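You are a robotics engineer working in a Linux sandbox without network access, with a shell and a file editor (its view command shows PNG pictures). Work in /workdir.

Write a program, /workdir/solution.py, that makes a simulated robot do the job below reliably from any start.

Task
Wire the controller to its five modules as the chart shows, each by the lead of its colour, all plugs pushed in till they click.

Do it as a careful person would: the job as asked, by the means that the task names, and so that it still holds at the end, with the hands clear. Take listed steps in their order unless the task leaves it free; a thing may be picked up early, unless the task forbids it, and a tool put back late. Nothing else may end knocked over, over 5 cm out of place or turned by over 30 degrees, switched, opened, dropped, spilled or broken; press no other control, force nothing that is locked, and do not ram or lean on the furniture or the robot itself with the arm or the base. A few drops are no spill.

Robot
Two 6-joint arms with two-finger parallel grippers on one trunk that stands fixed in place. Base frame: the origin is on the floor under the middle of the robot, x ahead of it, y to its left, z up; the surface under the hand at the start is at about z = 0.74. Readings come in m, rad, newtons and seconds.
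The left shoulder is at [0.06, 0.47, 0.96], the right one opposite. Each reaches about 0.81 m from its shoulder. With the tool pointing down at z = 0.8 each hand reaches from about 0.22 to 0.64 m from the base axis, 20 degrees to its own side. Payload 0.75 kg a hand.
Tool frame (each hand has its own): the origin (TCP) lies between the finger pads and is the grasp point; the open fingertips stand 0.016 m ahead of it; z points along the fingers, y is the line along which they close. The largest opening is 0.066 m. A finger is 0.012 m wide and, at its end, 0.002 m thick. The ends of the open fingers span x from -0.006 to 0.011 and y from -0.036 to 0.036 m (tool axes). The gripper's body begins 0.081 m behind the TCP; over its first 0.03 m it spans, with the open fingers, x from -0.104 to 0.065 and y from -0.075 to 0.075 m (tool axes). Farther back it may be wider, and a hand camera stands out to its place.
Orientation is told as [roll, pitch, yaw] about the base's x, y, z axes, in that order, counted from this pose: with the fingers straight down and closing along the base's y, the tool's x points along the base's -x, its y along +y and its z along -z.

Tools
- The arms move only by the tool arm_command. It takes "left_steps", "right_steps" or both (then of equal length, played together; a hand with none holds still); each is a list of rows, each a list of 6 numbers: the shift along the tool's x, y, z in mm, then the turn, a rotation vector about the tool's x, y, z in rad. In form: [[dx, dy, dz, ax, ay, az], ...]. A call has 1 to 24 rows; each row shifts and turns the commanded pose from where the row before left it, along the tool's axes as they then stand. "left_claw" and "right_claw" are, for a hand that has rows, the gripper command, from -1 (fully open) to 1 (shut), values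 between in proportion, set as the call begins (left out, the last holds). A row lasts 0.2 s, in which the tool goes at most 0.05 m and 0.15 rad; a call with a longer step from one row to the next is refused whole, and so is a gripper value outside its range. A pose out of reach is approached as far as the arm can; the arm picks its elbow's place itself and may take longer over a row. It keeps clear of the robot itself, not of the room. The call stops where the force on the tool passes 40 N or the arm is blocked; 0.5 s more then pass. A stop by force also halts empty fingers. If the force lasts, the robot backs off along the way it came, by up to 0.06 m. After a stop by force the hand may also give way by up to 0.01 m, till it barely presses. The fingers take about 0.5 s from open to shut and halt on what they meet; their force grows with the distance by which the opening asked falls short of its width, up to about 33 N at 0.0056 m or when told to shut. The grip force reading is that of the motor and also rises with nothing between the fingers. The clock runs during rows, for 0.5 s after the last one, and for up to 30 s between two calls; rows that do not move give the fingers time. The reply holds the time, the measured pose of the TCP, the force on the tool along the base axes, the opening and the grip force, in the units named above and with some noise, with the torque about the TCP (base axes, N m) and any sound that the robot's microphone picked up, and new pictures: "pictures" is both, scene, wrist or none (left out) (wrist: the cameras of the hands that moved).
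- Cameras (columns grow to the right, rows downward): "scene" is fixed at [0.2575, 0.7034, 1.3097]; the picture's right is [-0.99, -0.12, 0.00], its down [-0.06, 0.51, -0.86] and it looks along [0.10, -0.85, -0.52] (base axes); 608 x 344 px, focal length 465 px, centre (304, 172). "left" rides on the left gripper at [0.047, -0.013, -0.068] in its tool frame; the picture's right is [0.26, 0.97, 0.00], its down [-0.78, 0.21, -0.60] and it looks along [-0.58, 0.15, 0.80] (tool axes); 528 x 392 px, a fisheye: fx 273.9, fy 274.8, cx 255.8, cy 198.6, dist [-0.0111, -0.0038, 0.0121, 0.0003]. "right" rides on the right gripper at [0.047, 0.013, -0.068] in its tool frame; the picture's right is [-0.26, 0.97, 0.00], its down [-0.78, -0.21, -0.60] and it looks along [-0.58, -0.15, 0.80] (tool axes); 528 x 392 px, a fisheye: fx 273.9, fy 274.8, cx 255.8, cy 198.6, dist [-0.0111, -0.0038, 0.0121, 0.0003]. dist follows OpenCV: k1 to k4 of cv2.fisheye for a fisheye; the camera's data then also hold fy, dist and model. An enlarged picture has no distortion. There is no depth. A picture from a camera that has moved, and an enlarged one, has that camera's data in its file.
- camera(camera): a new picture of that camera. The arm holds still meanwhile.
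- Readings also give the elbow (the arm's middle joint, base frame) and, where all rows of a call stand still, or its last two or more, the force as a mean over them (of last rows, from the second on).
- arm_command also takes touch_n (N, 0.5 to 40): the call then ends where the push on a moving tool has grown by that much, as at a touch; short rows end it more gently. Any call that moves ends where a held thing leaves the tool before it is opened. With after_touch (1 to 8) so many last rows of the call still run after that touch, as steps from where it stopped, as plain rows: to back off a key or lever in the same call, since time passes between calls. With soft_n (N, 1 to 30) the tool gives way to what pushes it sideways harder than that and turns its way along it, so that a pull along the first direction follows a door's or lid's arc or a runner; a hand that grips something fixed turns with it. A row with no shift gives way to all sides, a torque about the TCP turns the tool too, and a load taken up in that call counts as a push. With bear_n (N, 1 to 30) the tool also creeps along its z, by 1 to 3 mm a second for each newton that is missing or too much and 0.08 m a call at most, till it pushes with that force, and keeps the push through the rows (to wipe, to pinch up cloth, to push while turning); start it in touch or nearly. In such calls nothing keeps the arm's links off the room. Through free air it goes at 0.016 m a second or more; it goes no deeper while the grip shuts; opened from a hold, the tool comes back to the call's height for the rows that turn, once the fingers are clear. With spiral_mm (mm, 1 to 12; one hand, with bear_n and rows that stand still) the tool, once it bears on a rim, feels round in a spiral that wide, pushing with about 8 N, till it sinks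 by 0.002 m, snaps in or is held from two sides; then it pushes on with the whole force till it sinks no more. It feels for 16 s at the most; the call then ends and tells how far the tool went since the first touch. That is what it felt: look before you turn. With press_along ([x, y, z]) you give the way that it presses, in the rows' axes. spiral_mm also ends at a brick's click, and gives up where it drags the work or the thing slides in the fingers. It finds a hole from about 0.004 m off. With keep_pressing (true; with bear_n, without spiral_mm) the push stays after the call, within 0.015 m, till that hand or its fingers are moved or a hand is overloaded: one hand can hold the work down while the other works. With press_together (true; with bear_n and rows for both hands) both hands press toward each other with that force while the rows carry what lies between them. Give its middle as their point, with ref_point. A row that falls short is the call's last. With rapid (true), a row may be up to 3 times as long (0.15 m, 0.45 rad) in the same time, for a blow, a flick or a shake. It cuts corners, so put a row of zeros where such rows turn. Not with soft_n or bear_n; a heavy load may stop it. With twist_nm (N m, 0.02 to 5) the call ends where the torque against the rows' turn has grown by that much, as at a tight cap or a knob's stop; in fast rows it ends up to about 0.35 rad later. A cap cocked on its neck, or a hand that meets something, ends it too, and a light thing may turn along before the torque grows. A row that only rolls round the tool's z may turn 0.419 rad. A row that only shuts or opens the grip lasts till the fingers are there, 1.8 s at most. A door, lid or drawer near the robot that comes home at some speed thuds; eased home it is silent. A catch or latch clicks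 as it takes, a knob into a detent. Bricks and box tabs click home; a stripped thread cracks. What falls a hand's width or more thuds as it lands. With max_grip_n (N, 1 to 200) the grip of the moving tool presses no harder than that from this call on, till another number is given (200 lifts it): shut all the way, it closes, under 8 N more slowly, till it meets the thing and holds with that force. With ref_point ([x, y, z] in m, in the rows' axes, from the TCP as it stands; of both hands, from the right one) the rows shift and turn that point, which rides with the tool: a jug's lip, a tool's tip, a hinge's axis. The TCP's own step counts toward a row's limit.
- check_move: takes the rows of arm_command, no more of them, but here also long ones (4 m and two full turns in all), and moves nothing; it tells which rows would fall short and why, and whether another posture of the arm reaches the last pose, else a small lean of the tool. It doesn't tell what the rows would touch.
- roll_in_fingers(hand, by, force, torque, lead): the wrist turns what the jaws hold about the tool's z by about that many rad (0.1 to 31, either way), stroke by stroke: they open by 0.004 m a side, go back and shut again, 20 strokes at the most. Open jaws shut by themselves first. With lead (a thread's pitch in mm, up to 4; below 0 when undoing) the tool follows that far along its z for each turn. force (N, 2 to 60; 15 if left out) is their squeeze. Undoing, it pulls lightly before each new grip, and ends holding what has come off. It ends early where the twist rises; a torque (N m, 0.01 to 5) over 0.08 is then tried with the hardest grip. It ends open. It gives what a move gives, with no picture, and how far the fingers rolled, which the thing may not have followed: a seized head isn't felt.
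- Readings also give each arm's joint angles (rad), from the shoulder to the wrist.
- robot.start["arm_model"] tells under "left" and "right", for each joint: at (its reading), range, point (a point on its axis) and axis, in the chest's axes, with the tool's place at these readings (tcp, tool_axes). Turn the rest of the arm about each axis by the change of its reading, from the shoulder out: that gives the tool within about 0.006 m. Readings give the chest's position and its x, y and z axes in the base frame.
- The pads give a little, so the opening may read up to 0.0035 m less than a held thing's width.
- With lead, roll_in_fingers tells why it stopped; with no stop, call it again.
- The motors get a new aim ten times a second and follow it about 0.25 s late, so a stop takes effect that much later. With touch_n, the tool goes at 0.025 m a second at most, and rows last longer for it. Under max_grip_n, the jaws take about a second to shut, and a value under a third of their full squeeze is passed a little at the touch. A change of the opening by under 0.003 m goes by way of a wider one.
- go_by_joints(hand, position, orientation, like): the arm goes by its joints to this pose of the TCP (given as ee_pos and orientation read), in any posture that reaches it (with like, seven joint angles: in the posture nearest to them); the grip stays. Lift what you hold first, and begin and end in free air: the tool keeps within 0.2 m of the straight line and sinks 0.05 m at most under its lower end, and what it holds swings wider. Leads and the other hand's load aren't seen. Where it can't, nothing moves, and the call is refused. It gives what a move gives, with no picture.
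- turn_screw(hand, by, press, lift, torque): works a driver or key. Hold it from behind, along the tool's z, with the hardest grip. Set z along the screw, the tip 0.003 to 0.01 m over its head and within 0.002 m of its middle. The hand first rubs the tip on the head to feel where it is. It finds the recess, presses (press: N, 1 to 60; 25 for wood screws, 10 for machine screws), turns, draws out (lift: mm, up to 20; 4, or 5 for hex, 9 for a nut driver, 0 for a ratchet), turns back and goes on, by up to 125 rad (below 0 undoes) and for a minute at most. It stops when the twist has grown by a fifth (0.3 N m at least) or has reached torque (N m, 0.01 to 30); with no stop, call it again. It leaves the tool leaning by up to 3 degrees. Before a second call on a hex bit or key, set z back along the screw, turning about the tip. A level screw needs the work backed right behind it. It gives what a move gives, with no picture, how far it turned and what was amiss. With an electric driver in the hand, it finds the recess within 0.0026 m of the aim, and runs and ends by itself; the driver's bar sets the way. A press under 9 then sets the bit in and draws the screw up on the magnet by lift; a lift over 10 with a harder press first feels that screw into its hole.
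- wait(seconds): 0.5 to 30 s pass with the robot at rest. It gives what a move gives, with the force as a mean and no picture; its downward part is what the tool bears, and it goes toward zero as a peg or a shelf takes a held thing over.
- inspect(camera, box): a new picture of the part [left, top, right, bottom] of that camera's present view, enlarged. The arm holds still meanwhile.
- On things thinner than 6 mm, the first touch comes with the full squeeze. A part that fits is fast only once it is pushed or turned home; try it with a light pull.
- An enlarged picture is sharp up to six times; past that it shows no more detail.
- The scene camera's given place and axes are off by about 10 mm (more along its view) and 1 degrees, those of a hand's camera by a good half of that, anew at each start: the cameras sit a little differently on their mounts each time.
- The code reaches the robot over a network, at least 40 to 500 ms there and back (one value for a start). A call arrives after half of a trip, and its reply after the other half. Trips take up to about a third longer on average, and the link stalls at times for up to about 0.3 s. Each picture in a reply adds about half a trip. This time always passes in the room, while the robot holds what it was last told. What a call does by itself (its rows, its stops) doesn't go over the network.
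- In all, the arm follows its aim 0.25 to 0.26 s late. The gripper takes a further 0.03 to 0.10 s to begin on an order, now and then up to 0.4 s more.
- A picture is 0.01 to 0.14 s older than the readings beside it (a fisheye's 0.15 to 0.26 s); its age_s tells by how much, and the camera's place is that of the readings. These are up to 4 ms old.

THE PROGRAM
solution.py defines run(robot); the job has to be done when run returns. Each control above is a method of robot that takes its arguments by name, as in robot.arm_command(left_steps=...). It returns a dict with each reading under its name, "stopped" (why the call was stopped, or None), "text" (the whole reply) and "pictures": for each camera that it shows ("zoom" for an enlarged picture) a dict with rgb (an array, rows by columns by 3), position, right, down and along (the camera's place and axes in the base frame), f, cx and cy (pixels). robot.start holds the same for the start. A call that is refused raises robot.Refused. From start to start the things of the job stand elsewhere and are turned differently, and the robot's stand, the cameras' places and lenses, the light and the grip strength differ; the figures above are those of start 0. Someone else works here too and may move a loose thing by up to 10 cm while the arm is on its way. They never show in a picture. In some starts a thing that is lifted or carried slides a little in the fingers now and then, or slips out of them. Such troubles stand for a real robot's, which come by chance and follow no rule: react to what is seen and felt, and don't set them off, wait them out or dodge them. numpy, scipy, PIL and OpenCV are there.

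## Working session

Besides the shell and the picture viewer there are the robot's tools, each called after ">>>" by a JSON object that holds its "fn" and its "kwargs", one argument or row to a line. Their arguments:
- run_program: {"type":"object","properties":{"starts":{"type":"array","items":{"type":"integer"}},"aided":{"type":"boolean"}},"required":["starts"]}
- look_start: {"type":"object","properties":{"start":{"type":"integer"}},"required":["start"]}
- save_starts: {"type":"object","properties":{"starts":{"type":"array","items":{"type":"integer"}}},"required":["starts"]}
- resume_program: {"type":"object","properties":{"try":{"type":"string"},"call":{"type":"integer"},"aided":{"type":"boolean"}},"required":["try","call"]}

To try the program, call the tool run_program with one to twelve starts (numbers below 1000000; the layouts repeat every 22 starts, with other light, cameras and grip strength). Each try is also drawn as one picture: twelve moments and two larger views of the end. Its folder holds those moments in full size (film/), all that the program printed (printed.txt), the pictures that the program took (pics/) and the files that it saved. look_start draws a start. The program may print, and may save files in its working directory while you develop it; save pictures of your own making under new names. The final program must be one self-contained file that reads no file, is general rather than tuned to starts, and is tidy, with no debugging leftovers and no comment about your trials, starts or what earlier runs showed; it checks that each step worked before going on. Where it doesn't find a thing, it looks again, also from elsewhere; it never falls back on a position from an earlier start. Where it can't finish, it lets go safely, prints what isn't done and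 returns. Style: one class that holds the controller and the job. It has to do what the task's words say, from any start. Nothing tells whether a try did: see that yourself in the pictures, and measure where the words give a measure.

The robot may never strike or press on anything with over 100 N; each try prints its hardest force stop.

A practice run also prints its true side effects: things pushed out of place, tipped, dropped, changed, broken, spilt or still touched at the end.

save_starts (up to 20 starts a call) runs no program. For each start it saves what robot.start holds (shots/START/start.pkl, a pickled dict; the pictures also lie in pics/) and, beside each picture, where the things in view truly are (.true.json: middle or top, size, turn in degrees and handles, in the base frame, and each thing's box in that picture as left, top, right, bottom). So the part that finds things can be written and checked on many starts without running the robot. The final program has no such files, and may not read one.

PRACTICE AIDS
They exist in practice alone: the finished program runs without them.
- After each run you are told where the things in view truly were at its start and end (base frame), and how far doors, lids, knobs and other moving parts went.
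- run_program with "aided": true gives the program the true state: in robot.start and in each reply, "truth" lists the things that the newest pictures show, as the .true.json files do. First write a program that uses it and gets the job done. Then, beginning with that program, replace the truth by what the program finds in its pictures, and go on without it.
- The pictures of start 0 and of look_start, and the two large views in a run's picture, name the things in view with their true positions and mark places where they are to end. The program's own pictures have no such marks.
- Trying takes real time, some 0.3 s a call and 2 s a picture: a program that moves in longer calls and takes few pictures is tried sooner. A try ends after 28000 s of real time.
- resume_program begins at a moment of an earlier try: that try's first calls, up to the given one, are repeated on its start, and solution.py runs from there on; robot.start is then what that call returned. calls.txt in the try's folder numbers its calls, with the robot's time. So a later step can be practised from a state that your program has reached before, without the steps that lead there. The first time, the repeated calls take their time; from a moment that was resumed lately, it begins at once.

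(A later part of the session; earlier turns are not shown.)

```bash
cd /workdir && grep -av "SURVEY\|approach" runs/015_start12/log.txt | sed -n 1,135p | cut -c1-170
```

```text
[8 12s v3]    learn left True 184 1.0 [ 3.  65.6  0.9] [ 1.6  0.6 -0.1]
[17 27s v7]    learn right True 250 1.0 [-13.1  72.   -0.2] [-2.3 -3.8  7.9]
[19 31s v8]    learn right False 13 0.31 [0.5 0.  0.5] [-0.1 -0.2  0.1]
[21 35s v9]    learn right False 68 0.43 [ 2.2  2.5 -3.7] [ 0.2 -0.7  0.6]
[26 48s v11] HANDLE white (-137,-103,7 yaw -23) SENSOR False
[26 48s v11]   pick left 36
[33 63s v12]    move off [-0.5  0.3 -2.3] tries 4
[36 67s v13]    closed 0.0134
[38 69s v14]    held [-2.6 -0.1 14.5] tilt 34.9 [19, 20, 19, 12, 16, 13]
[41 76s v15]    in hand failed [15, 16, 15, 11, 16, 13] 0.0134
[41 76s v15] SETBACK the plug does not sit in the fingers as it should
[48 89s v16]    learn right False 11 0.26 [0.3 0.  0.3] [-0.1 -0.1  0.1]
[50 93s v17]    learn right False 73 0.43 [ 3.1  2.5 -4.1] [ 0.  -0.6  0.6]
[55 105s v19] HANDLE white (-98,143,7 yaw 20) SENSOR False
[55 105s v19]   pick left 20
[63 121s v21]    closed 0.0134
[65 123s v22]    held [-1.2 -0.1 14.3] tilt 20.4 [26, 26, 26, 26, 13, 22]
[71 133s v24]    line 23 l tip [-20.8  -0.   -0.9] corr [-0.2 -1.1 -1.5] 12 0.75 held [-1.1 -0.1 14.3] 20 23
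[71 133s v24]    line 24 l tip [0.7 0.8 0.4] corr [ 0.5 -0.5 -2. ] 19 0.79 held [-1.1 -0.1 14.2] 20 24
[72 136s v24]    push [2.6 0.4 0.8] [ 0.  -0.   0.1] F [-6.9, 4.8, 2.2]
[73 138s v24]    push [ 6.4 -0.2 -1.7] [0.1 0.6 0.2] F [-13.8, 7.3, 5.0]
[74 140s v24] HEARD snap
[74 140s v24]    push [10.2 -0.3 -1.5] [-0.1  0.2 -0.3] F [-19.2, 5.7, 1.9]
[75 141s v24]    push [10.4 -0.7 -1.5] [-0.1  0.2 -0.3] F [-0.7, -0.1, 1.3]
[84 158s v27]    learn right False 76 0.45 [ 3.1  2.5 -4.4] [ 0.2 -0.7  0.6]
[86 163s v28]    learn right False 13 0.3 [0.5 0.  0.4] [-0.1 -0.2  0.2]
[86 163s v28] HANDLE white (-151,-140,7 yaw -80) IN 1 False
[86 163s v28]   pick left 36
[93 177s v30] SETBACK the plug is out of reach
[98 186s v31]    learn right False 10 0.24 [0.8 0.  0.7] [-0.1 -0.3  0.1]
[100 190s v32]    learn right False 71 0.44 [ 2.5  2.3 -3.4] [ 0.2 -0.7  0.6]
[105 202s v34] HANDLE white (-151,-139,7 yaw -81) IN 1 False
[105 202s v34]   pick left 36
[112 218s v36]    closed 0.0133
[114 220s v37]    held [-2.7 -0.2 15.1] tilt 35.7 [21, 21, 21, 21, 18, 12]
[117 226s v38]    in hand failed [17, 17, 16, 13, 15, 10] 0.0134
[117 226s v38] SETBACK the plug does not sit in the fingers as it should
[124 239s v39]    learn right False 12 0.29 [0.5 0.  0.5] [-0.2 -0.2  0.2]
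[126 242s v40]    learn right False 74 0.44 [ 0.8  3.  -2.6] [-0.1 -0.8  0.5]
[131 255s v42] HANDLE white (-98,79,7 yaw -1) IN 1 False
[131 255s v42]   pick left 20
[138 270s v44]    closed 0.0134
[140 272s v45]    held [-0.4 -0.1 14.1] tilt 19.6 [32, 32, 32, 32, 12, 26]
[149 287s v47]    move off [-0.2  1.8 -0.3] tries 4
[154 294s v48]    move off [-0.6 -0.5  1.5] tries 4
[159 301s v49]    move off [-1.7  0.2 -0.7] tries 4
[160 301s v50]    line 46 l tip [-21.5  -0.2  -3.1] corr [-0.7 -0.8 -1.3] 22 0.88 held [-0.2 -0.1 13.9] 20 31
[160 301s v50]    line 47 l tip [ 1.6 -0.2 -1.3] corr [ 0.3 -0.8 -2.2] 29 0.88 held [-0.2 -0.1 13.7] 20 27
[160 301s v50]    line 48 l tip [ 0.1 -1.9  0.5] corr [ 0.2 -0.8 -2. ] 27 0.79 held [-0.1 -0.1 13.7] 20 27
[160 301s v50]    line 49 l tip [ 0.4  0.5 -1.9] corr [ 0.2 -0.8 -2.2] 23 0.74 held [-0.1 -0.1 13.6] 20 28
[160 301s v50]    line 50 l tip [ 1.8 -0.2  0.9] corr [ 0.3 -0.8 -1.9] 26 0.74 held [-0.1 -0.2 13.6] 20 28
[161 304s v50]    push [ 2.4 -0.5  1. ] [-0.1  0.3 -0.1] F [-8.5, 6.4, 4.0]
[162 306s v50]    push [ 6.8 -0.8  0.2] [ 0.3  0.2 -0.1] F [-16.1, 10.6, 6.2]
[163 308s v50] HEARD snap
[163 308s v50]    push [11.  -0.7  0.1] [-0.3  0.2  0.1] F [-20.3, 10.4, 6.7]
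[164 309s v50]    push [10.7 -1.1  0.2] [-0.3  0.2  0.1] F [0.8, -1.8, -0.1]
[168 316s v51]    learn left False 54 0.72 [0.  0.3 0.4] [ 0.1  0.2 -0.2]
[173 326s v53]    learn right False 75 0.44 [ 2.8  2.2 -4.2] [ 0.1 -0.7  0.5]
[175 331s v54]    learn right False 11 0.26 [0.4 0.  0.4] [-0.  -0.2  0. ]
[175 331s v54] HANDLE black (-83,-224,7 yaw 29) OUT 3 False
[175 331s v54]   pick right 20
[182 344s v56]    closed 0.0135
[184 346s v57]    held [-1.5  0.2 13.2] tilt 17.9 [26, 25, 26, 20, 10, 24]
[197 367s v61]    line 58 r tip [-22.1   2.7  -3.7] corr [-1.   1.3 -1.4] 11 0.65 held [-1.5  0.1 13.2] 18 27
[197 367s v61]    line 59 r tip [-0.1 -5.2 -0.9] corr [-0.8 -2.6 -1.5] 25 0.76 held [-1.5  0.1 13.2] 18 22
[197 367s v61]    line 60 r tip [-0.4  3.3  0.6] corr [-1.4 -0.1 -1.5] 13 0.37 held [-1.5  0.1 13.2] 18 23
[197 367s v61]    line 61 r tip [1.  0.6 0.1] corr [-1.1  0.5 -1.3] 15 0.47 held [-1.5  0.1 13.2] 18 21
[198 370s v61]    push [ 0.8  0.8 -1.7] [-0.2  0.2  0. ] F [-9.3, -6.0, 1.2]
[199 372s v61]    push [ 1.4  4.9 -3.4] [-0.1  1.1  0.2] F [-18.7, -10.8, 2.7]
[200 373s v61]    push [ 0.9  5.1 -3.2] [-0.1  1.1  0.2] F [1.5, 1.2, -0.3]
[209 385s v64]    line 62 r tip [-7.1 -5.3 -2.1] corr [-0.8 -2.7 -1.6] 19 0.76 held [-1.5  0.1 13.3] 18 22
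[209 385s v64]    line 63 r tip [-0.1  3.1 -0. ] corr [-1.4 -0.1 -1.4] 13 0.38 held [-1.5  0.1 13.3] 18 23
[209 385s v64]    line 64 r tip [-1.2  0.4  0.4] corr [-1.5  0.  -1.1] 12 0.38 held [-1.5  0.1 13.2] 18 23
[210 388s v64]    push [ 0.4  0.1 -1.5] [-0.2  0.5  0.1] F [-8.9, -5.6, 2.6]
[211 390s v64]    push [ 0.9  2.9 -3.9] [-0.4  1.   0.2] F [-19.4, -10.8, 4.0]
[212 392s v64]    push [ 1.1  3.9 -4.6] [-0.3  1.   0.4] F [-28.0, -13.4, 3.8]
[213 394s v64]    push [ 0.5  4.3 -4.3] [-0.2  1.1  0.4] F [3.3, 3.1, -1.0]
[219 401s v67]    line 65 r tip [-7.3 -3.5 -3.2] corr [-0.7 -2.9 -1.8] 21 0.81 held [-1.5  0.2 13.3] 17 23
[219 401s v67]    line 66 r tip [-1.5  1.9  0.8] corr [-1.6 -1.2 -0.7] 18 0.51 held [-1.5  0.1 13.3] 17 23
[219 401s v67]    line 67 r tip [ 1.1  0.7 -0.3] corr [-1.3 -0.1 -1.2] 17 0.47 held [-1.5  0.1 13.3] 17 22
[220 404s v67]    push [ 0.7  0.9 -1.3] [-0.3  0.6  0.3] F [-9.2, -5.6, 1.8]
[221 406s v67]    push [ 1.2  3.9 -4. ] [-0.4  0.9  0.4] F [-20.2, -9.8, 3.4]
[222 407s v67]    push [ 0.5  4.1 -3.6] [-0.4  0.9  0.4] F [-1.8, -0.6, -0.5]
[231 421s v69]    move off [ 1.9 -0.1  0.9] tries 4
[240 433s v71]    move off [0.7 0.1 1.4] tries 4
[247 442s v73]    move off [-1.2 -0.1 -1.2] tries 4
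[247 442s v73]    line 68 r tip [-6.9 -4.7  0.5] corr [-0.7 -2.9 -1.6] 22 0.85 held [-1.5  0.1 13.3] 17 23
[247 442s v73]    line 69 r tip [-0.2  4.1  0.9] corr [-1.8  0.2 -1.1] 13 0.39 held [-1.5  0.1 13.3] 17 22
[247 442s v73]    line 70 r tip [-2.   0.9 -1.4] corr [-1.8  0.6 -1.5] 13 0.48 held [-1.4  0.1 13.3] 17 22
[247 442s v73]    line 71 r tip [ 0.4 -1.7  0.3] corr [-1.3 -0.6 -1.4] 15 0.5 held [-1.5  0.1 13.3] 17 22
[247 442s v73]    line 72 r tip [-0.9  0.1 -1.2] corr [-1.4 -0.5 -1.1] 13 0.48 held [-1.5  0.1 13.3] 17 22
[247 442s v73]    line 73 r tip [-0.6  1.6  0.2] corr [-1.5  0.7 -1. ] 15 0.5 held [-1.5  0.1 13.3] 17 22
[248 445s v73]    push [ 0.5  0.2 -2.2] [-0.1  0.6  0.2] F [-9.2, -6.1, 1.9]
[249 446s v73]    push [ 0.9  3.3 -4.6] [-0.4  1.2  0.5] F [-15.6, -6.9, 2.7]
[250 448s v73]    push [ 0.3  3.5 -4.5] [-0.4  1.3  0.6] F [2.2, 3.1, -0.5]
[260 463s v75]    move off [-1.5 -0.4 -1.3] tries 4
[269 475s v77]    move off [-0.9 -0.2  0.5] tries 4
[273 479s v79]    line 74 r tip [-6.7 -7.4 -3.7] corr [-0.9 -2.7 -1.8] 17 0.77 held [-1.4  0.1 13.3] 17 22
[273 479s v79]    line 75 r tip [0.4 4.3 0.7] corr [-1.4  0.5 -1.1] 13 0.34 held [-1.4  0.1 13.2] 17 23
[273 479s v79]    line 76 r tip [ 2.1 -3.4  0.9] corr [-0.7 -2.7 -1.7] 20 0.62 held [-1.4  0.1 13.3] 17 23
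[273 479s v79]    line 77 r tip [-1.5  2.   0.7] corr [-1.9 -0.4 -0.3] 16 0.47 held [-1.4  0.1 13.3] 17 22
[273 479s v79]    line 78 r tip [ 1.4  1.6 -1.4] corr [-1.5  0.7 -1.2] 14 0.42 held [-1.4  0.1 13.3] 17 22
[273 479s v79]    line 79 r tip [-0.2 -1.1  0.2] corr [-1.5  0.4 -1.2] 15 0.5 held [-1.4  0.1 13.3] 17 22
[274 482s v79]    push [ 0.5  0.7 -2.8] [-0.5  0.7  0.2] F [-11.5, -6.8, 2.0]
[275 484s v79]    push [ 0.9  4.1 -4.4] [-0.1  0.9  0.3] F [-15.9, -7.0, 2.3]
[276 486s v79]    push [ 0.3  4.3 -4.3] [-0.1  1.2  0.3] F [-2.4, -0.6, 0.4]
[277 488s v79] SETBACK the plug did not click
[284 499s v80]    learn right False 12 0.28 [0.4 0.  0.4] [-0.3 -0.2  0.3]
[286 503s v81]    learn right False 70 0.43 [ 1.3  2.5 -3.3] [-0.  -0.7  0.6]
[291 514s v83]    learn left False 54 0.75 [ 0.1  0.3 -0.2] [ 0.1  0.1 -0.2]
[291 514s v83] HANDLE black (-98,-49,7 yaw 42) OUT 3 False
[291 514s v83]   pick right 20
[301 534s v85]    move off [ 0.8  0.2 -1.3] tries 4
[302 536s v85]    closed 0.0135
[304 538s v86]    in hand failed [15, 12, 17, 12, 14, 13] 0.0134
[304 538s v86] SETBACK the plug does not sit in the fingers as it should
[311 550s v87]    learn right False 13 0.31 [0.5 0.  0.4] [-0.  -0.2  0. ]
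[313 554s v88]    learn right False 75 0.45 [ 3.6  3.2 -4.3] [ 0.2 -0.6  0.7]
[318 565s v90]    learn left False 53 0.71 [ 0.   0.3 -0.4] [ 0.1  0.1 -0.2]
[318 565s v90] HANDLE black (-118,-55,8 yaw 40) OUT 3 False
[318 565s v90]   pick right 20
[329 586s v92]    closed 0.0135
[331 588s v93]    held [-1.6  0.  12.8] tilt 18.2 [27, 27, 27, 17, 14, 23]
[338 601s v94]    move off [0.2 1.1 1. ] tries 4
[346 611s v97]    line 94 r tip [-21.9  -3.3  -1.4] corr [-1.5 -2.4 -1.5] 10 0.71 held [-1.4  0.  12.4] 19 26
[346 611s v97]    line 95 r tip [-0.2  1.9 -0.2] corr [-1.5 -0.3 -1. ] 13 0.41 held [-1.3  0.  12.2] 19 22
[346 611s v97]    line 96 r tip [ 0.2  1.7 -0.1] corr [-1.3  0.2 -1.3] 15 0.45 held [-1.3  0.  12.2] 19 22
[346 611s v97]    line 97 r tip [-1.3 -0.2 -0.3] corr [-1.7 -0.  -1.3] 14 0.44 held [-1.2  0.  12.1] 19 22
[347 614s v97]    push [ 0.4 -1.1 -2. ] [-0.1  0.6 -0.2] F [-10.2, -6.2, 2.4]
[348 616s v97]    push [ 1.   3.3 -5.2] [-0.4  1.2  0.3] F [-19.7, -10.6, 3.7]
[349 617s v97]    push [ 0.4  3.7 -5.2] [-0.4  1.2  0.3] F [1.9, 1.6, -1.0]
[361 635s v100]    move off [-0.1  2.2  1. ] tries 4
[368 644s v102]    move off [1.5 0.8 2.3] tries 4
[373 652s v103]    move off [0.2 2.  2.5] tries 4
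[373 652s v103]    line 98 r tip [-6.5 -4.7 -1.1] corr [-0.9 -2.5 -1.2] 21 0.78 held [-1.2  0.1 12. ] 20 22
```

```bash
cd /workdir && python3 sv.py 015_start12 7,8,9,15,58,59,60,61 4 0.9; cp tmp/m.png tmp/a.png;  python3 sv.py 015_start0 30-33 4 0.9; python3 -c "
import cv2,numpy as np
a=cv2.imread('tmp/a.png');b=cv2.imread('tmp/m.png');cv2.imwrite('tmp/m.png',np.vstack([a,b]))"; grep -av "SURVEY\|approach" runs/015_start0/log.txt | grep -a "v3[0-3]\]" | cut -c1-170
```

```text
[102 191s v30]    learn right False 40 1.0 [-0.5 -0.1  0.8] [ 0.1  0.3 -0.1]
[102 191s v30] HANDLE white (-126,-170,7 yaw -82) IN 1 False
[102 191s v30]   pick left 36
[111 209s v32]    closed 0.0134
[113 211s v33]    in hand failed [13, 14, 12, 13, 8, 8] 0.0134
[113 211s v33] SETBACK the plug does not sit in the fingers as it should
```

View /workdir/tmp/m.png

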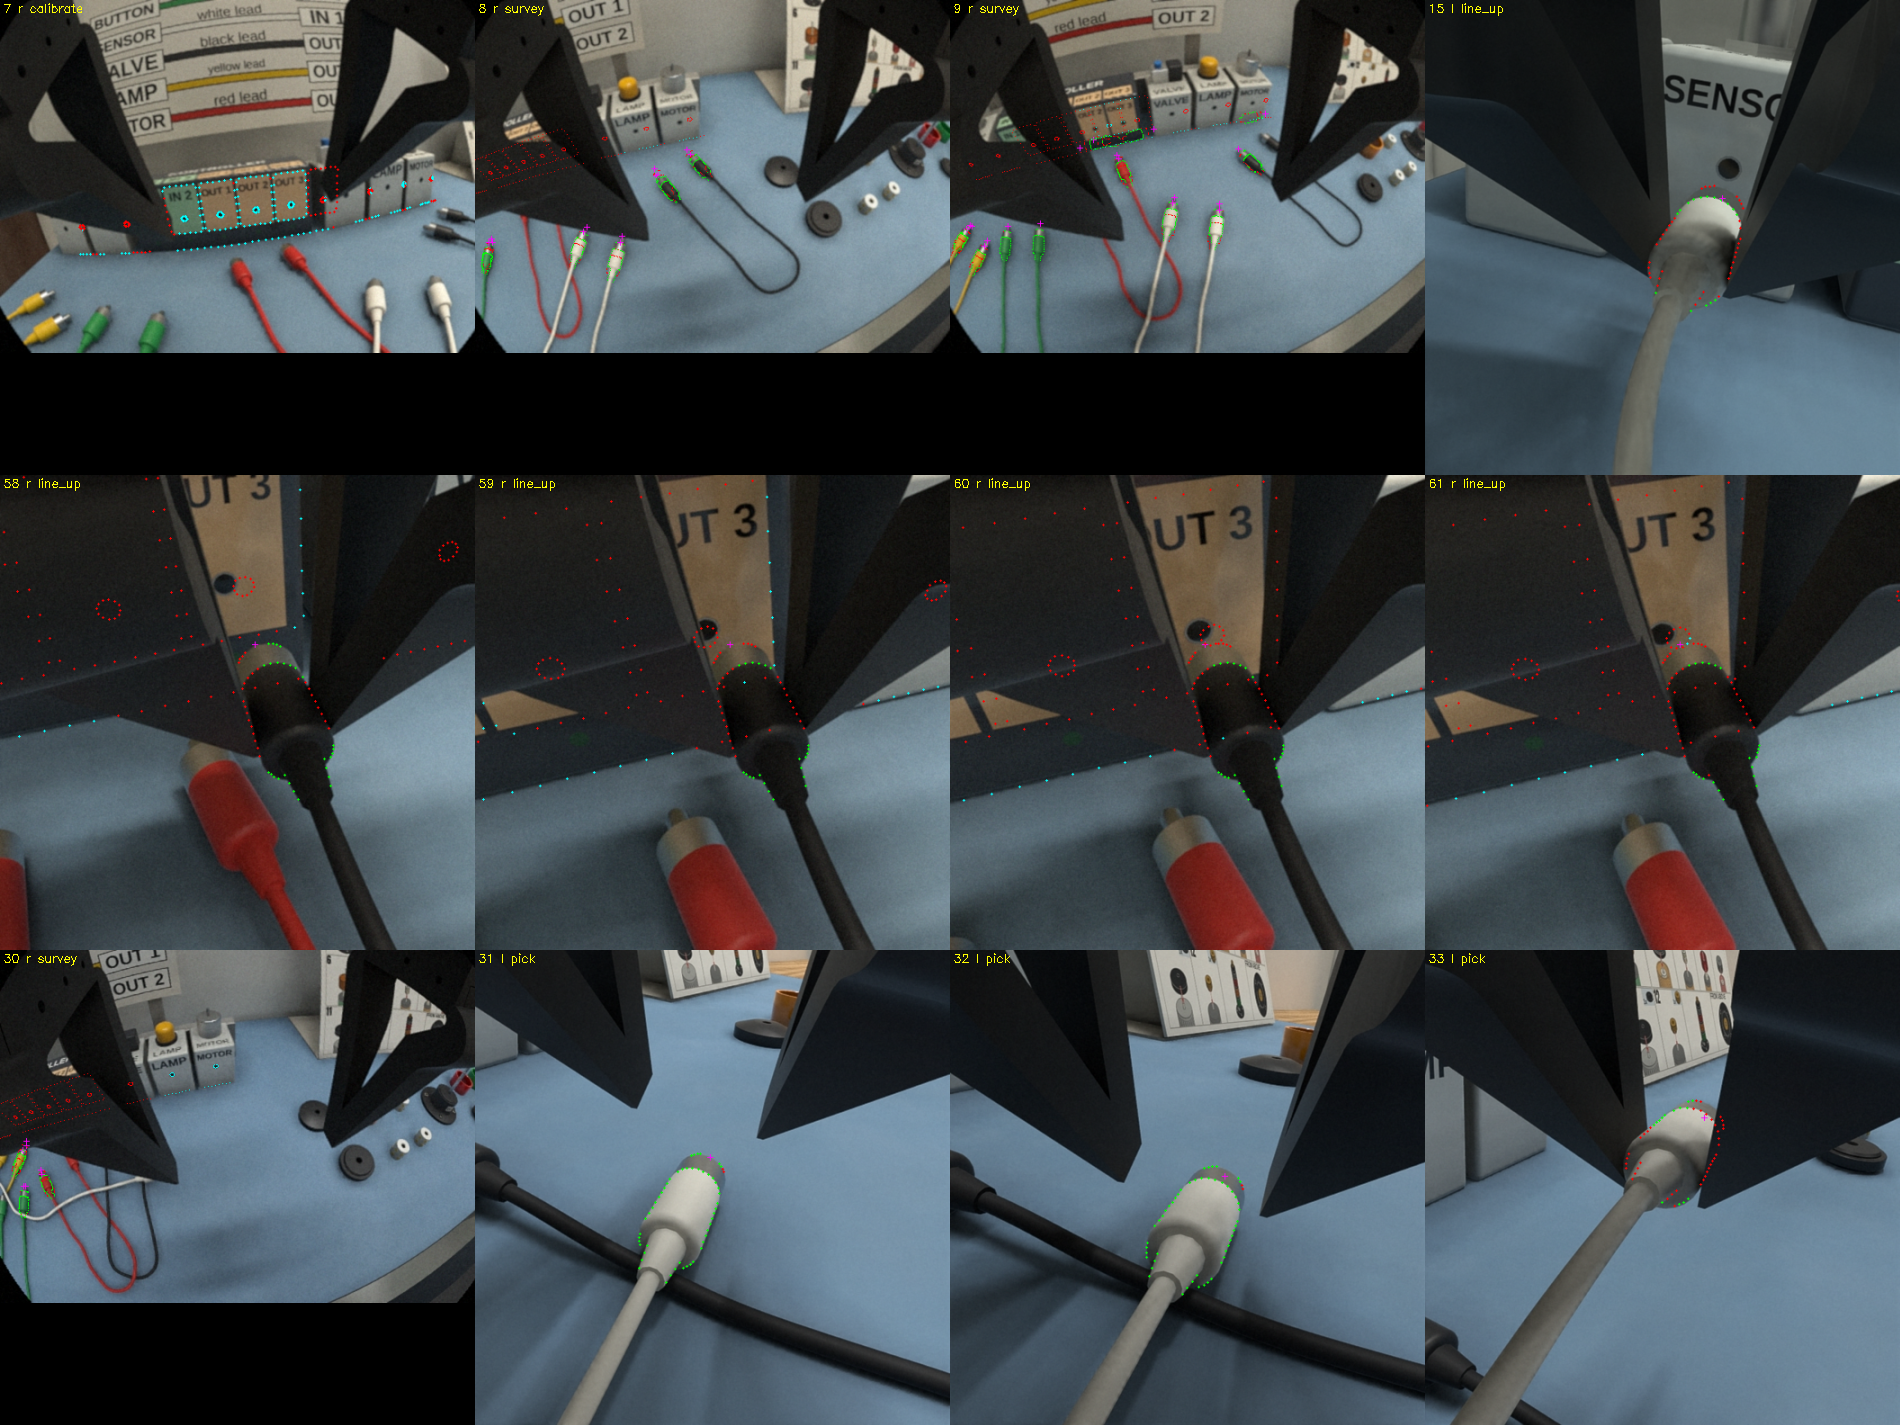

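```bash
cd /workdir && for s in 18 3 7 9; do echo == $s; grep -a "HANDLE\|SETBACK\|pick \|failed\|lay \|pop\|STOP" runs/015_start$s/log.txt | sed 's/^\[[0-9]* [0-9]*s /[/' | sed 's/the plug //; s/HANDLE //; s/ False//' | awk '{ if ($2=="pick"||$2=="lay") {$1=""; printf "%s", $0} else printf "\n%s", substr($0,1,70)}'; echo; done
```

```text
== 18

[v10] white (-55,-112,8 yaw -9) SENSOR pick left 20
[v19] white (-61,-149,7 yaw -63) IN 1 pick left 28
[v28] black (-142,-207,7 yaw 18) OUT 3 pick right 20
[v38] black (-117,-263,8 yaw -48) VALVE pick right 20
[v48] red (-74,-56,7 yaw -22) MOTOR pick left 20 lay (-70,-140,8 yaw -30)
[v55] red (-71,-140,7 yaw -30) MOTOR pick right 20
[v59]    in hand failed [16, 16, 17, 10, 9, 17] 0.0133
[v59] SETBACK does not sit in the fingers as it should
[v59] HEARD pop
[v63] red (-71,-240,7 yaw -75) MOTOR pick right 20
[v66]    in hand failed [11, 12, 9, 6, 13, 7] 0.0133
[v66] SETBACK does not sit in the fingers as it should
[v70] red (-107,-240,8 yaw -78) MOTOR pick right 20
[v73]    in hand failed [8, 14, 7, 10, 17, 8] 0.0136
[v73] SETBACK does not sit in the fingers as it should
[v77] red (-107,-239,8 yaw -78) MOTOR pick right 20
[v84]    in hand failed [6, 0, 6, 5, 0, 6] 0.0121
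[v84] SETBACK does not sit in the fingers as it should
[v88] red (-133,-261,7 yaw -45) MOTOR pick right 20
[v99] red (-51,-18,7 yaw 50) OUT 2 pick left 20
[v109] yellow (-126,190,7 yaw -21) LAMP pick left 10 lay (-190,-170,8 yaw -75)
[v116] yellow (-190,-167,7 yaw -88) LAMP pick right 20
[v122] STOP stopped in row 5 (right hand): the force on the tool passe
[v122] SETBACK stopped in row 5 (right hand): the force on the tool pa
[v126] yellow (-94,-198,7 yaw -29) LAMP pick right 20
[v135] yellow (-145,141,7 yaw 91) OUT 1 pick left 20
[v144] green (-104,114,7 yaw -10) BUTTON pick left 20
[v149] END ['BUTTON', 'IN 1', 'LAMP', 'MOTOR', 'OUT 1', 'OUT 2', 'OUT 
== 3

[v10] white (-81,-95,7 yaw -7) SENSOR pick right 20 lay (-70,10,8 yaw 0)
[v17] white (-72,10,7 yaw 29) SENSOR pick right 20 lay (-160,60,8 yaw 15)
[v24] white (-157,58,7 yaw 39) SENSOR pick left 20
[v35] white (-84,-144,7 yaw -40) IN 1 pick right 20 lay (-70,10,8 yaw 0)
[v42] white (-67,8,7 yaw 11) IN 1 pick left 20
[v54] black (-144,-144,8 yaw -83) OUT 3 pick right 20
[v63] black (-98,-148,7 yaw -82) VALVE pick right 20
[v77] red (-131,-44,7 yaw 8) MOTOR pick right 20
[v86] red (-145,15,8 yaw 79) OUT 2 pick right 20
[v88] SETBACK the fingers did not close on alone
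[v92] red (-142,16,8 yaw 90) OUT 2 pick right 20
[v97]    in hand failed [15, 15, 14, 6, 9, 10] 0.0135
[v97] SETBACK does not sit in the fingers as it should
[v101] red (-82,-11,8 yaw 39) OUT 2 pick right 20
[v103] SETBACK the fingers did not close on alone
[v107] red (-86,-10,7 yaw 32) OUT 2 pick right 20
[v110] SETBACK the fingers did not close on alone
[v114] red (-82,13,8 yaw 49) OUT 2 pick right 20
[v116] SETBACK the fingers did not close on alone
[v120] red (-85,17,7 yaw 51) OUT 2 pick right 20
[v122] SETBACK the fingers did not close on alone
[v126] red (-116,10,8 yaw 78) OUT 2 pick right 20
[v139] yellow (-137,145,7 yaw -1) LAMP pick left 20 lay (-130,-20,8 yaw -45)
== 7

[v10] white (-57,-112,8 yaw 1) SENSOR pick right 20 lay (-90,10,8 yaw 15)
[v17] white (-89,6,7 yaw 24) SENSOR pick left 20
[v28] white (-57,-151,7 yaw -50) IN 1 pick left 36
[v31]    in hand failed [16, 16, 14, 4, 11, 8] 0.0133
[v31] SETBACK does not sit in the fingers as it should
[v35] white (-102,-144,7 yaw -68) IN 1 pick left 28
[v39]    in hand failed [13, 14, 13, 8, 10, 10] 0.0133
[v39] SETBACK does not sit in the fingers as it should
[v43] white (-85,82,7 yaw 19) IN 1 pick left 20
[v55] black (-66,-227,7 yaw -23) OUT 3 pick right 20
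[v64] black (-91,-268,8 yaw -40) VALVE pick right 20
[v73] red (-83,-78,8 yaw -8) MOTOR pick right 20
[v106] SETBACK did not click
[v110] red (-80,-267,7 yaw -38) MOTOR pick right 20
[v119] red (8,-274,10 yaw -0) OUT 2
[v119] SETBACK is out of reach
[v123] red (-77,-27,7 yaw 50) OUT 2 pick right 20
[v140] yellow (-120,170,7 yaw 37) LAMP pick left 20 lay (-150,-60,8 yaw -45)
[v147] yellow (-147,-61,7 yaw -44) LAMP pick right 20
[v156] yellow (-159,124,7 yaw 94) OUT 1 pick left 20
[v160]    in hand failed [17, 17, 17, 19, 10, 13] 0.0134
[v160] SETBACK does not sit in the fingers as it should
[v164] yellow (-104,-1,7 yaw 40) OUT 1 pick left 20
[v176] green (-68,107,7 yaw 21) BUTTON pick left 20
== 9

[v10] white (-109,-101,7 yaw -21) SENSOR pick left 20
[v17]    in hand failed [5, 2, 8, 5, 2, 6] 0.0135
[v17] SETBACK does not sit in the fingers as it should
[v21] white (-102,164,7 yaw 110) SENSOR pick left 20
[v25] SETBACK is not where it was seen
[v29] white (-101,164,7 yaw 109) SENSOR pick left 20
[v33] SETBACK is not where it was seen
[v37] white (-102,164,7 yaw 110) SENSOR pick left 20
[v41] SETBACK is not where it was seen
[v45] white (-98,157,7 yaw 92) SENSOR pick left 20
[v54] white (-121,-128,7 yaw -79) IN 1 pick left 20
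[v64] black (-145,-200,7 yaw 1) OUT 3 pick right 20
[v79] black (-138,-254,8 yaw -54) VALVE pick right 20
[v89] red (-67,-47,7 yaw -13) MOTOR pick left 20 lay (-70,-120,8 yaw -15)
[v96] red (-70,-120,7 yaw -20) MOTOR pick right 20
[v111] red (-66,-13,7 yaw 51) OUT 2 pick left 20
[v130] yellow (-128,133,7 yaw -5) LAMP pick left 20 lay (-180,-190,8 yaw -75)
[v137] yellow (-181,-192,7 yaw -80) LAMP pick right 20
[v146] yellow (-136,140,7 yaw 83) OUT 1 pick left 20
[v157] green (-25,103,7 yaw -7) BUTTON pick left 20
[v166] green (-42,50,7 yaw 0) IN 2 pick left 20
[v168] HEARD pop
[v171] END ['BUTTON', 'IN 1', 'IN 2', 'LAMP', 'MOTOR', 'OUT 1', 'OUT 2
```

```bash
cd /workdir && ls && wc -l src/*.py && cat src/a_head.py
```

```text
build.sh
core.py
data.py
e1.py
e2.py
e3.py
kin.py
lib0.py
lib1.py
mont.py
pics
plot.py
runs
shots
show.py
solution.py
src
start0
sv.py
t1.py
t10.py
t11.py
t12.py
t13.py
t14.py
t15.py
t2.py
t20.py
t21.py
t22.py
t23.py
t3.py
t4.py
t5.py
t6.py
t7.py
t8.py
t9.py
tmp
vis0.py
vis1.py
vis2.py
vis3.py
vis4.py
  227 src/a_head.py
  332 src/b_vision.py
  365 src/c_job.py
  108 src/dev.py
 1032 total
"""Wires the controller to its five modules, one lead after the other.

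Everything is measured with the wrist cameras, in the bench frame: its origin is
on the bench below socket OUT 1, x points into the modules' faces, y left, z up.
A plug's frame has its origin at the plug's middle and x toward the pin.
"""
import itertools
from collections import Counter
from types import SimpleNamespace as Record

import cv2
import numpy as np
from numpy.linalg import inv, norm
from scipy.spatial import ConvexHull
from scipy.spatial.transform import Rotation

MM = 0.001
X, Y, Z = np.eye(3)

# The wiring chart, in the order of work.
CHART = {"white": ("SENSOR", "IN 1"), "black": ("OUT 3", "VALVE"), "red": ("OUT 2", "MOTOR"),
         "yellow": ("OUT 1", "LAMP"), "green": ("BUTTON", "IN 2")}
# Shapes of the parts. Sockets are given by their y in mm.
SOCKETS = {"BUTTON": 214.5, "SENSOR": 150, "IN 1": 80, "IN 2": 40, "OUT 1": 0,
           "OUT 2": -40, "OUT 3": -80, "VALVE": -148, "LAMP": -210, "MOTOR": -272}
SOCKET_HEIGHT = 40 * MM
PLUG_RADIUS = 7.5 * MM
PIN_TIP = 25 * MM * X
PIN_LENGTH = 10 * MM
CABLE_LENGTH = 0.345
PAINT = {"green": (0.55, 1.15, 0.35), "white": (2.0, 1.6, 1.35), "black": (-1, -1, -1),
         "yellow": (2.1, 1.3, 0.25), "red": (1.9, 0.4, 0.3)}
GREY = np.ones(3) / 3

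# The arms: joints in use, their stiffness (N m per rad), and the spread of their
# errors (six joint offsets, the tool's offset, the base's place in the bench frame).
JOINTS = [0, 1, 3, 4, 5, 6]
STIFFNESS = np.array([45, 260, 230, 80, 40, 10])
EASY_POSTURE = np.array([0.8, 0.5, 1.6, 0, 1.0, 0.8])
ERROR_GUESS = np.r_[np.zeros(9), -0.52, -0.05, -0.74]
ERROR_SPREAD = np.r_[0.015, 0.012, 0.014, 0.045, 0.03, 0.04, [0.003] * 3, 0.01, 0.2, 0.005]
FULL_OPENING = 0.066
FINGERS_DOWN = np.diag([-1.0, 1.0, -1.0])

STILL = [0] * 6
FAST, STEADY, SLOW = 45 * MM, 20 * MM, 4 * MM
CARRY_HEIGHT = 0.09
HOVER = 0.038
GRIP_OPENING = 0.028
STATIONS = (0.19, 0.04, -0.11, -0.26)
# How far a plug may be from where it is expected (shifts and turns about its own axes).
ON_BENCH = (4 * MM, 4 * MM, 3 * MM, 1e-4, 0.02, 0.1)
IN_HAND = (4 * MM, 1 * MM, 3 * MM, 1e-4, 0.08, 0.015)
HOVER_BOX = [135, 15, 385, 265]
GRIP_BOX = [150, 55, 390, 295]
# Cells of the top view of the bench.
CELL = 2 * MM
CELLS = np.stack(np.meshgrid(np.arange(-0.33, -0.004, CELL), np.arange(-0.36, 0.3, CELL), [0],
                             indexing="ij"), -1)[:, :, 0]


# ---------------------------------------------------------------- geometry

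def unit(v):
    return v / (norm(v, axis=-1, keepdims=True) + 1e-12)


def ramp(v, low, high):
    return np.clip((v - low) / (high - low), 0, 1)


def turn(vector):
    return cv2.Rodrigues(np.asarray(vector, float))[0]


def turn_of(rotation):
    return Rotation.from_matrix(rotation).as_rotvec()


def pose(rotation, place):
    result = np.eye(4)
    result[:3, :3], result[:3, 3] = rotation, place
    return result


def apply(frame, points):
    return points @ frame[:3, :3].T + frame[:3, 3]


def shifted(frame, by):
    return pose(frame[:3, :3], frame[:3, 3] + by)


def nudged(frame, x):
    """The frame shifted by x[:3] and turned by x[3:], along its own axes."""
    return frame @ pose(turn(x[3:]), x[:3])


def swung(frame, x):
    """The frame shifted by x[:3] and turned about its origin by x[3:], along the outer axes."""
    return pose(turn(x[3:]) @ frame[:3, :3], frame[:3, 3] + x[:3])


def gap(frame, goal):
    """The x for which swung(frame, x) is the goal."""
    return np.r_[goal[:3, 3] - frame[:3, 3], turn_of(goal[:3, :3] @ frame[:3, :3].T)]


def tilted(degrees):
    """The tool's axes with the fingers tilted forward from straight down."""
    return turn(-np.radians(degrees) * Y) @ FINGERS_DOWN


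def lying(x, y, yaw):
    return pose(turn(yaw * Z), [x, y, PLUG_RADIUS])


def levelled(frame):
    return pose(turn(np.arctan2(frame[1, 0], frame[0, 0]) * Z), frame[:3, 3])


def socket_place(name):
    return np.array([0, SOCKETS[name] * MM, SOCKET_HEIGHT])


def at_socket(name, standoff, roll=0.0):
    """A plug in line with a socket, the tip of its pin that far from the face."""
    return pose(turn(roll * X), socket_place(name) - PIN_TIP - standoff * X)


def in_loop(colour, points, margin=0.022):
    """Whether points lie where this lead will hang once both its ends are in."""
    low, high = sorted(SOCKETS[name] * MM for name in CHART[colour])
    depth = 0.04 + (CABLE_LENGTH - 0.57 * (high - low)) / 2
    return (points[..., 0] > -depth - margin) & (abs(points[..., 1] - (low + high) / 2) < (high - low) / 2 + margin)


def grip_frame(tilt, depth=3.8 * MM):
    """The plug in the tool's frame, gripped by its body with the fingertips that far below its axis."""
    return inv(pose(tilted(tilt), np.array([-3.5 * MM, 0, -depth]) - tilted(tilt) @ [3 * MM, 0, 16 * MM]))


def hand_is_clear(tool, opening):
    """Whether the hand keeps off the modules, their knobs and the chart."""
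    w = opening / 2 / MM
    half = np.array([(-2, w, 16), (8, w + 2, 16), (-13, w + 3, -14), (-4, w + 15, -14), (14, w + 15, -14),
                     (-19, w + 5, -32), (-10, w + 25, -32), (-26, w + 6, -50), (-15, w + 38, -50),
                     (20, w + 38, -50), (-30, 75, -81), (30, 75, -81), (-104, 25, -81), (70, 35, -60)])
    x, y, z = apply(tool, np.vstack([half, half * [1, -1, 1]]) * MM).T
    return not np.any((abs(y + 0.03) < 0.285) & ((x > -0.003) & (z < 0.09) | (x > 0.01) & (z < 0.108) | (x > 0.072)))


# ---------------------------------------------------------------- kinematics

def make_arm(name, model, chest):
    return Record(name=name, side=1 if name == "left" else -1, at=np.array(model["at"])[JOINTS],
                  limits=np.array(model["range"])[JOINTS], points=np.array(model["point"])[JOINTS] + chest,
                  axes=unit(np.array(model["axis"])[JOINTS]),
                  tool=pose(Rotation.from_matrix(np.array(model["tool_axes"]).T).as_matrix(), model["tcp"] + chest),
                  errors=ERROR_GUESS.copy(), sightings=[], mount=nominal_mount(name), balance=np.ones(3),
                  opening=FULL_OPENING, resting=False)


def forward(arm, q, errors=np.zeros(12)):
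    """The tool's pose and Jacobian: as read in the base frame or, with the arm's errors, in the bench frame."""
    frame, points, axes = pose(np.eye(3), errors[9:]), [], []
    for point, axis, angle in zip(arm.points, arm.axes, q + errors[:6] - arm.at):
        points.append(apply(frame, point))
        axes.append(frame[:3, :3] @ axis)
        rotation = turn(axis * angle)
        frame = frame @ pose(rotation, point - rotation @ point)
    frame = frame @ arm.tool @ pose(np.eye(3), errors[6:9])
    return frame, np.vstack([np.cross(axes, frame[:3, 3] - points).T, np.transpose(axes)])


def inverse(arm, goal, q, errors=np.zeros(12)):
    """The joint angles near q that come closest to the goal, and what is left of the way."""
    for _ in range(40):
        frame, jacobian = forward(arm, q, errors)
        miss = gap(frame, goal)
        if norm(miss) < 2e-5:
            break
        step = jacobian.T @ np.linalg.solve(jacobian @ jacobian.T + 1e-4 * np.eye(6), miss)
        q = q + step * min(1, 0.4 / abs(step).max())
    return q, norm(miss)


def posture(arm, goal, bend=0.7):
    """Joint angles for a tool pose in the bench frame; None near a limit or with elbow or wrist too straight."""
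    q, miss = inverse(arm, goal, EASY_POSTURE, arm.errors)
    q[5] = (q[5] + np.pi) % (2 * np.pi) - np.pi
    within = np.all((q > arm.limits[:, 0] + 0.06) & (q < arm.limits[:, 1] - 0.06))
    return q if miss < 1e-3 and within and q[2] > bend and q[4] > 0.2 else None


def friction(arm, q):
    """How far each joint sags, and how far its command must lead beyond that for it to turn (rad)."""
    reach = norm((forward(arm, q)[0][:3, 3] - arm.points[0])[:2])
    return (np.array([0, -41.5 * reach, -8.5, -2, 0, 0]) / 1000,
            np.array([5.2, 25.5 * reach, 14 * reach, 2.8, 2.2, 5]) / 1000)


def rows_between(arm, start, end, pace=FAST):
    """Rows no longer than pace for a straight way between two postures, turning as the joints do."""
    first, last = forward(arm, start)[0], forward(arm, end)[0]
    for count in itertools.count(int(norm(gap(first, last)[:3]) / pace) + 1):
        frames = [pose(forward(arm, start + (end - start) * k)[0][:3, :3], first[:3, 3] * (1 - k) + last[:3, 3] * k)
                  for k in np.linspace(0, 1, count + 1)]
        steps = [inv(a) @ b for a, b in zip(frames, frames[1:])]
        rows = np.array([np.r_[step[:3, 3] / MM, turn_of(step[:3, :3])] for step in steps])
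        if norm(rows[:, 3:], axis=1).max() < min(0.14, 15 * pace):
            return rows.tolist()


def estimate_errors(arm):
    """The arm's errors that best explain where its camera was seen to be."""
    errors = arm.errors.copy()
    for _ in range(3):
        normal, right = np.diag(ERROR_SPREAD ** -2.0), (ERROR_GUESS - errors) / ERROR_SPREAD ** 2
        for q, camera, covariance in arm.sightings:
            tool, jacobian = forward(arm, q, errors)
            jacobian[:3] += np.cross(jacobian[3:].T, tool[:3, :3] @ arm.mount[:3, 3]).T
            jacobian = np.c_[jacobian, np.r_[np.c_[tool[:3, :3], np.eye(3)], np.zeros((3, 6))]]
            weighted = jacobian.T @ inv(covariance + np.diag([1 * MM] * 3 + [0.007] * 3) ** 2)
            normal, right = normal + weighted @ jacobian, right + weighted @ gap(tool @ arm.mount, camera)
        errors += np.linalg.solve(normal, right)
    return errors
```

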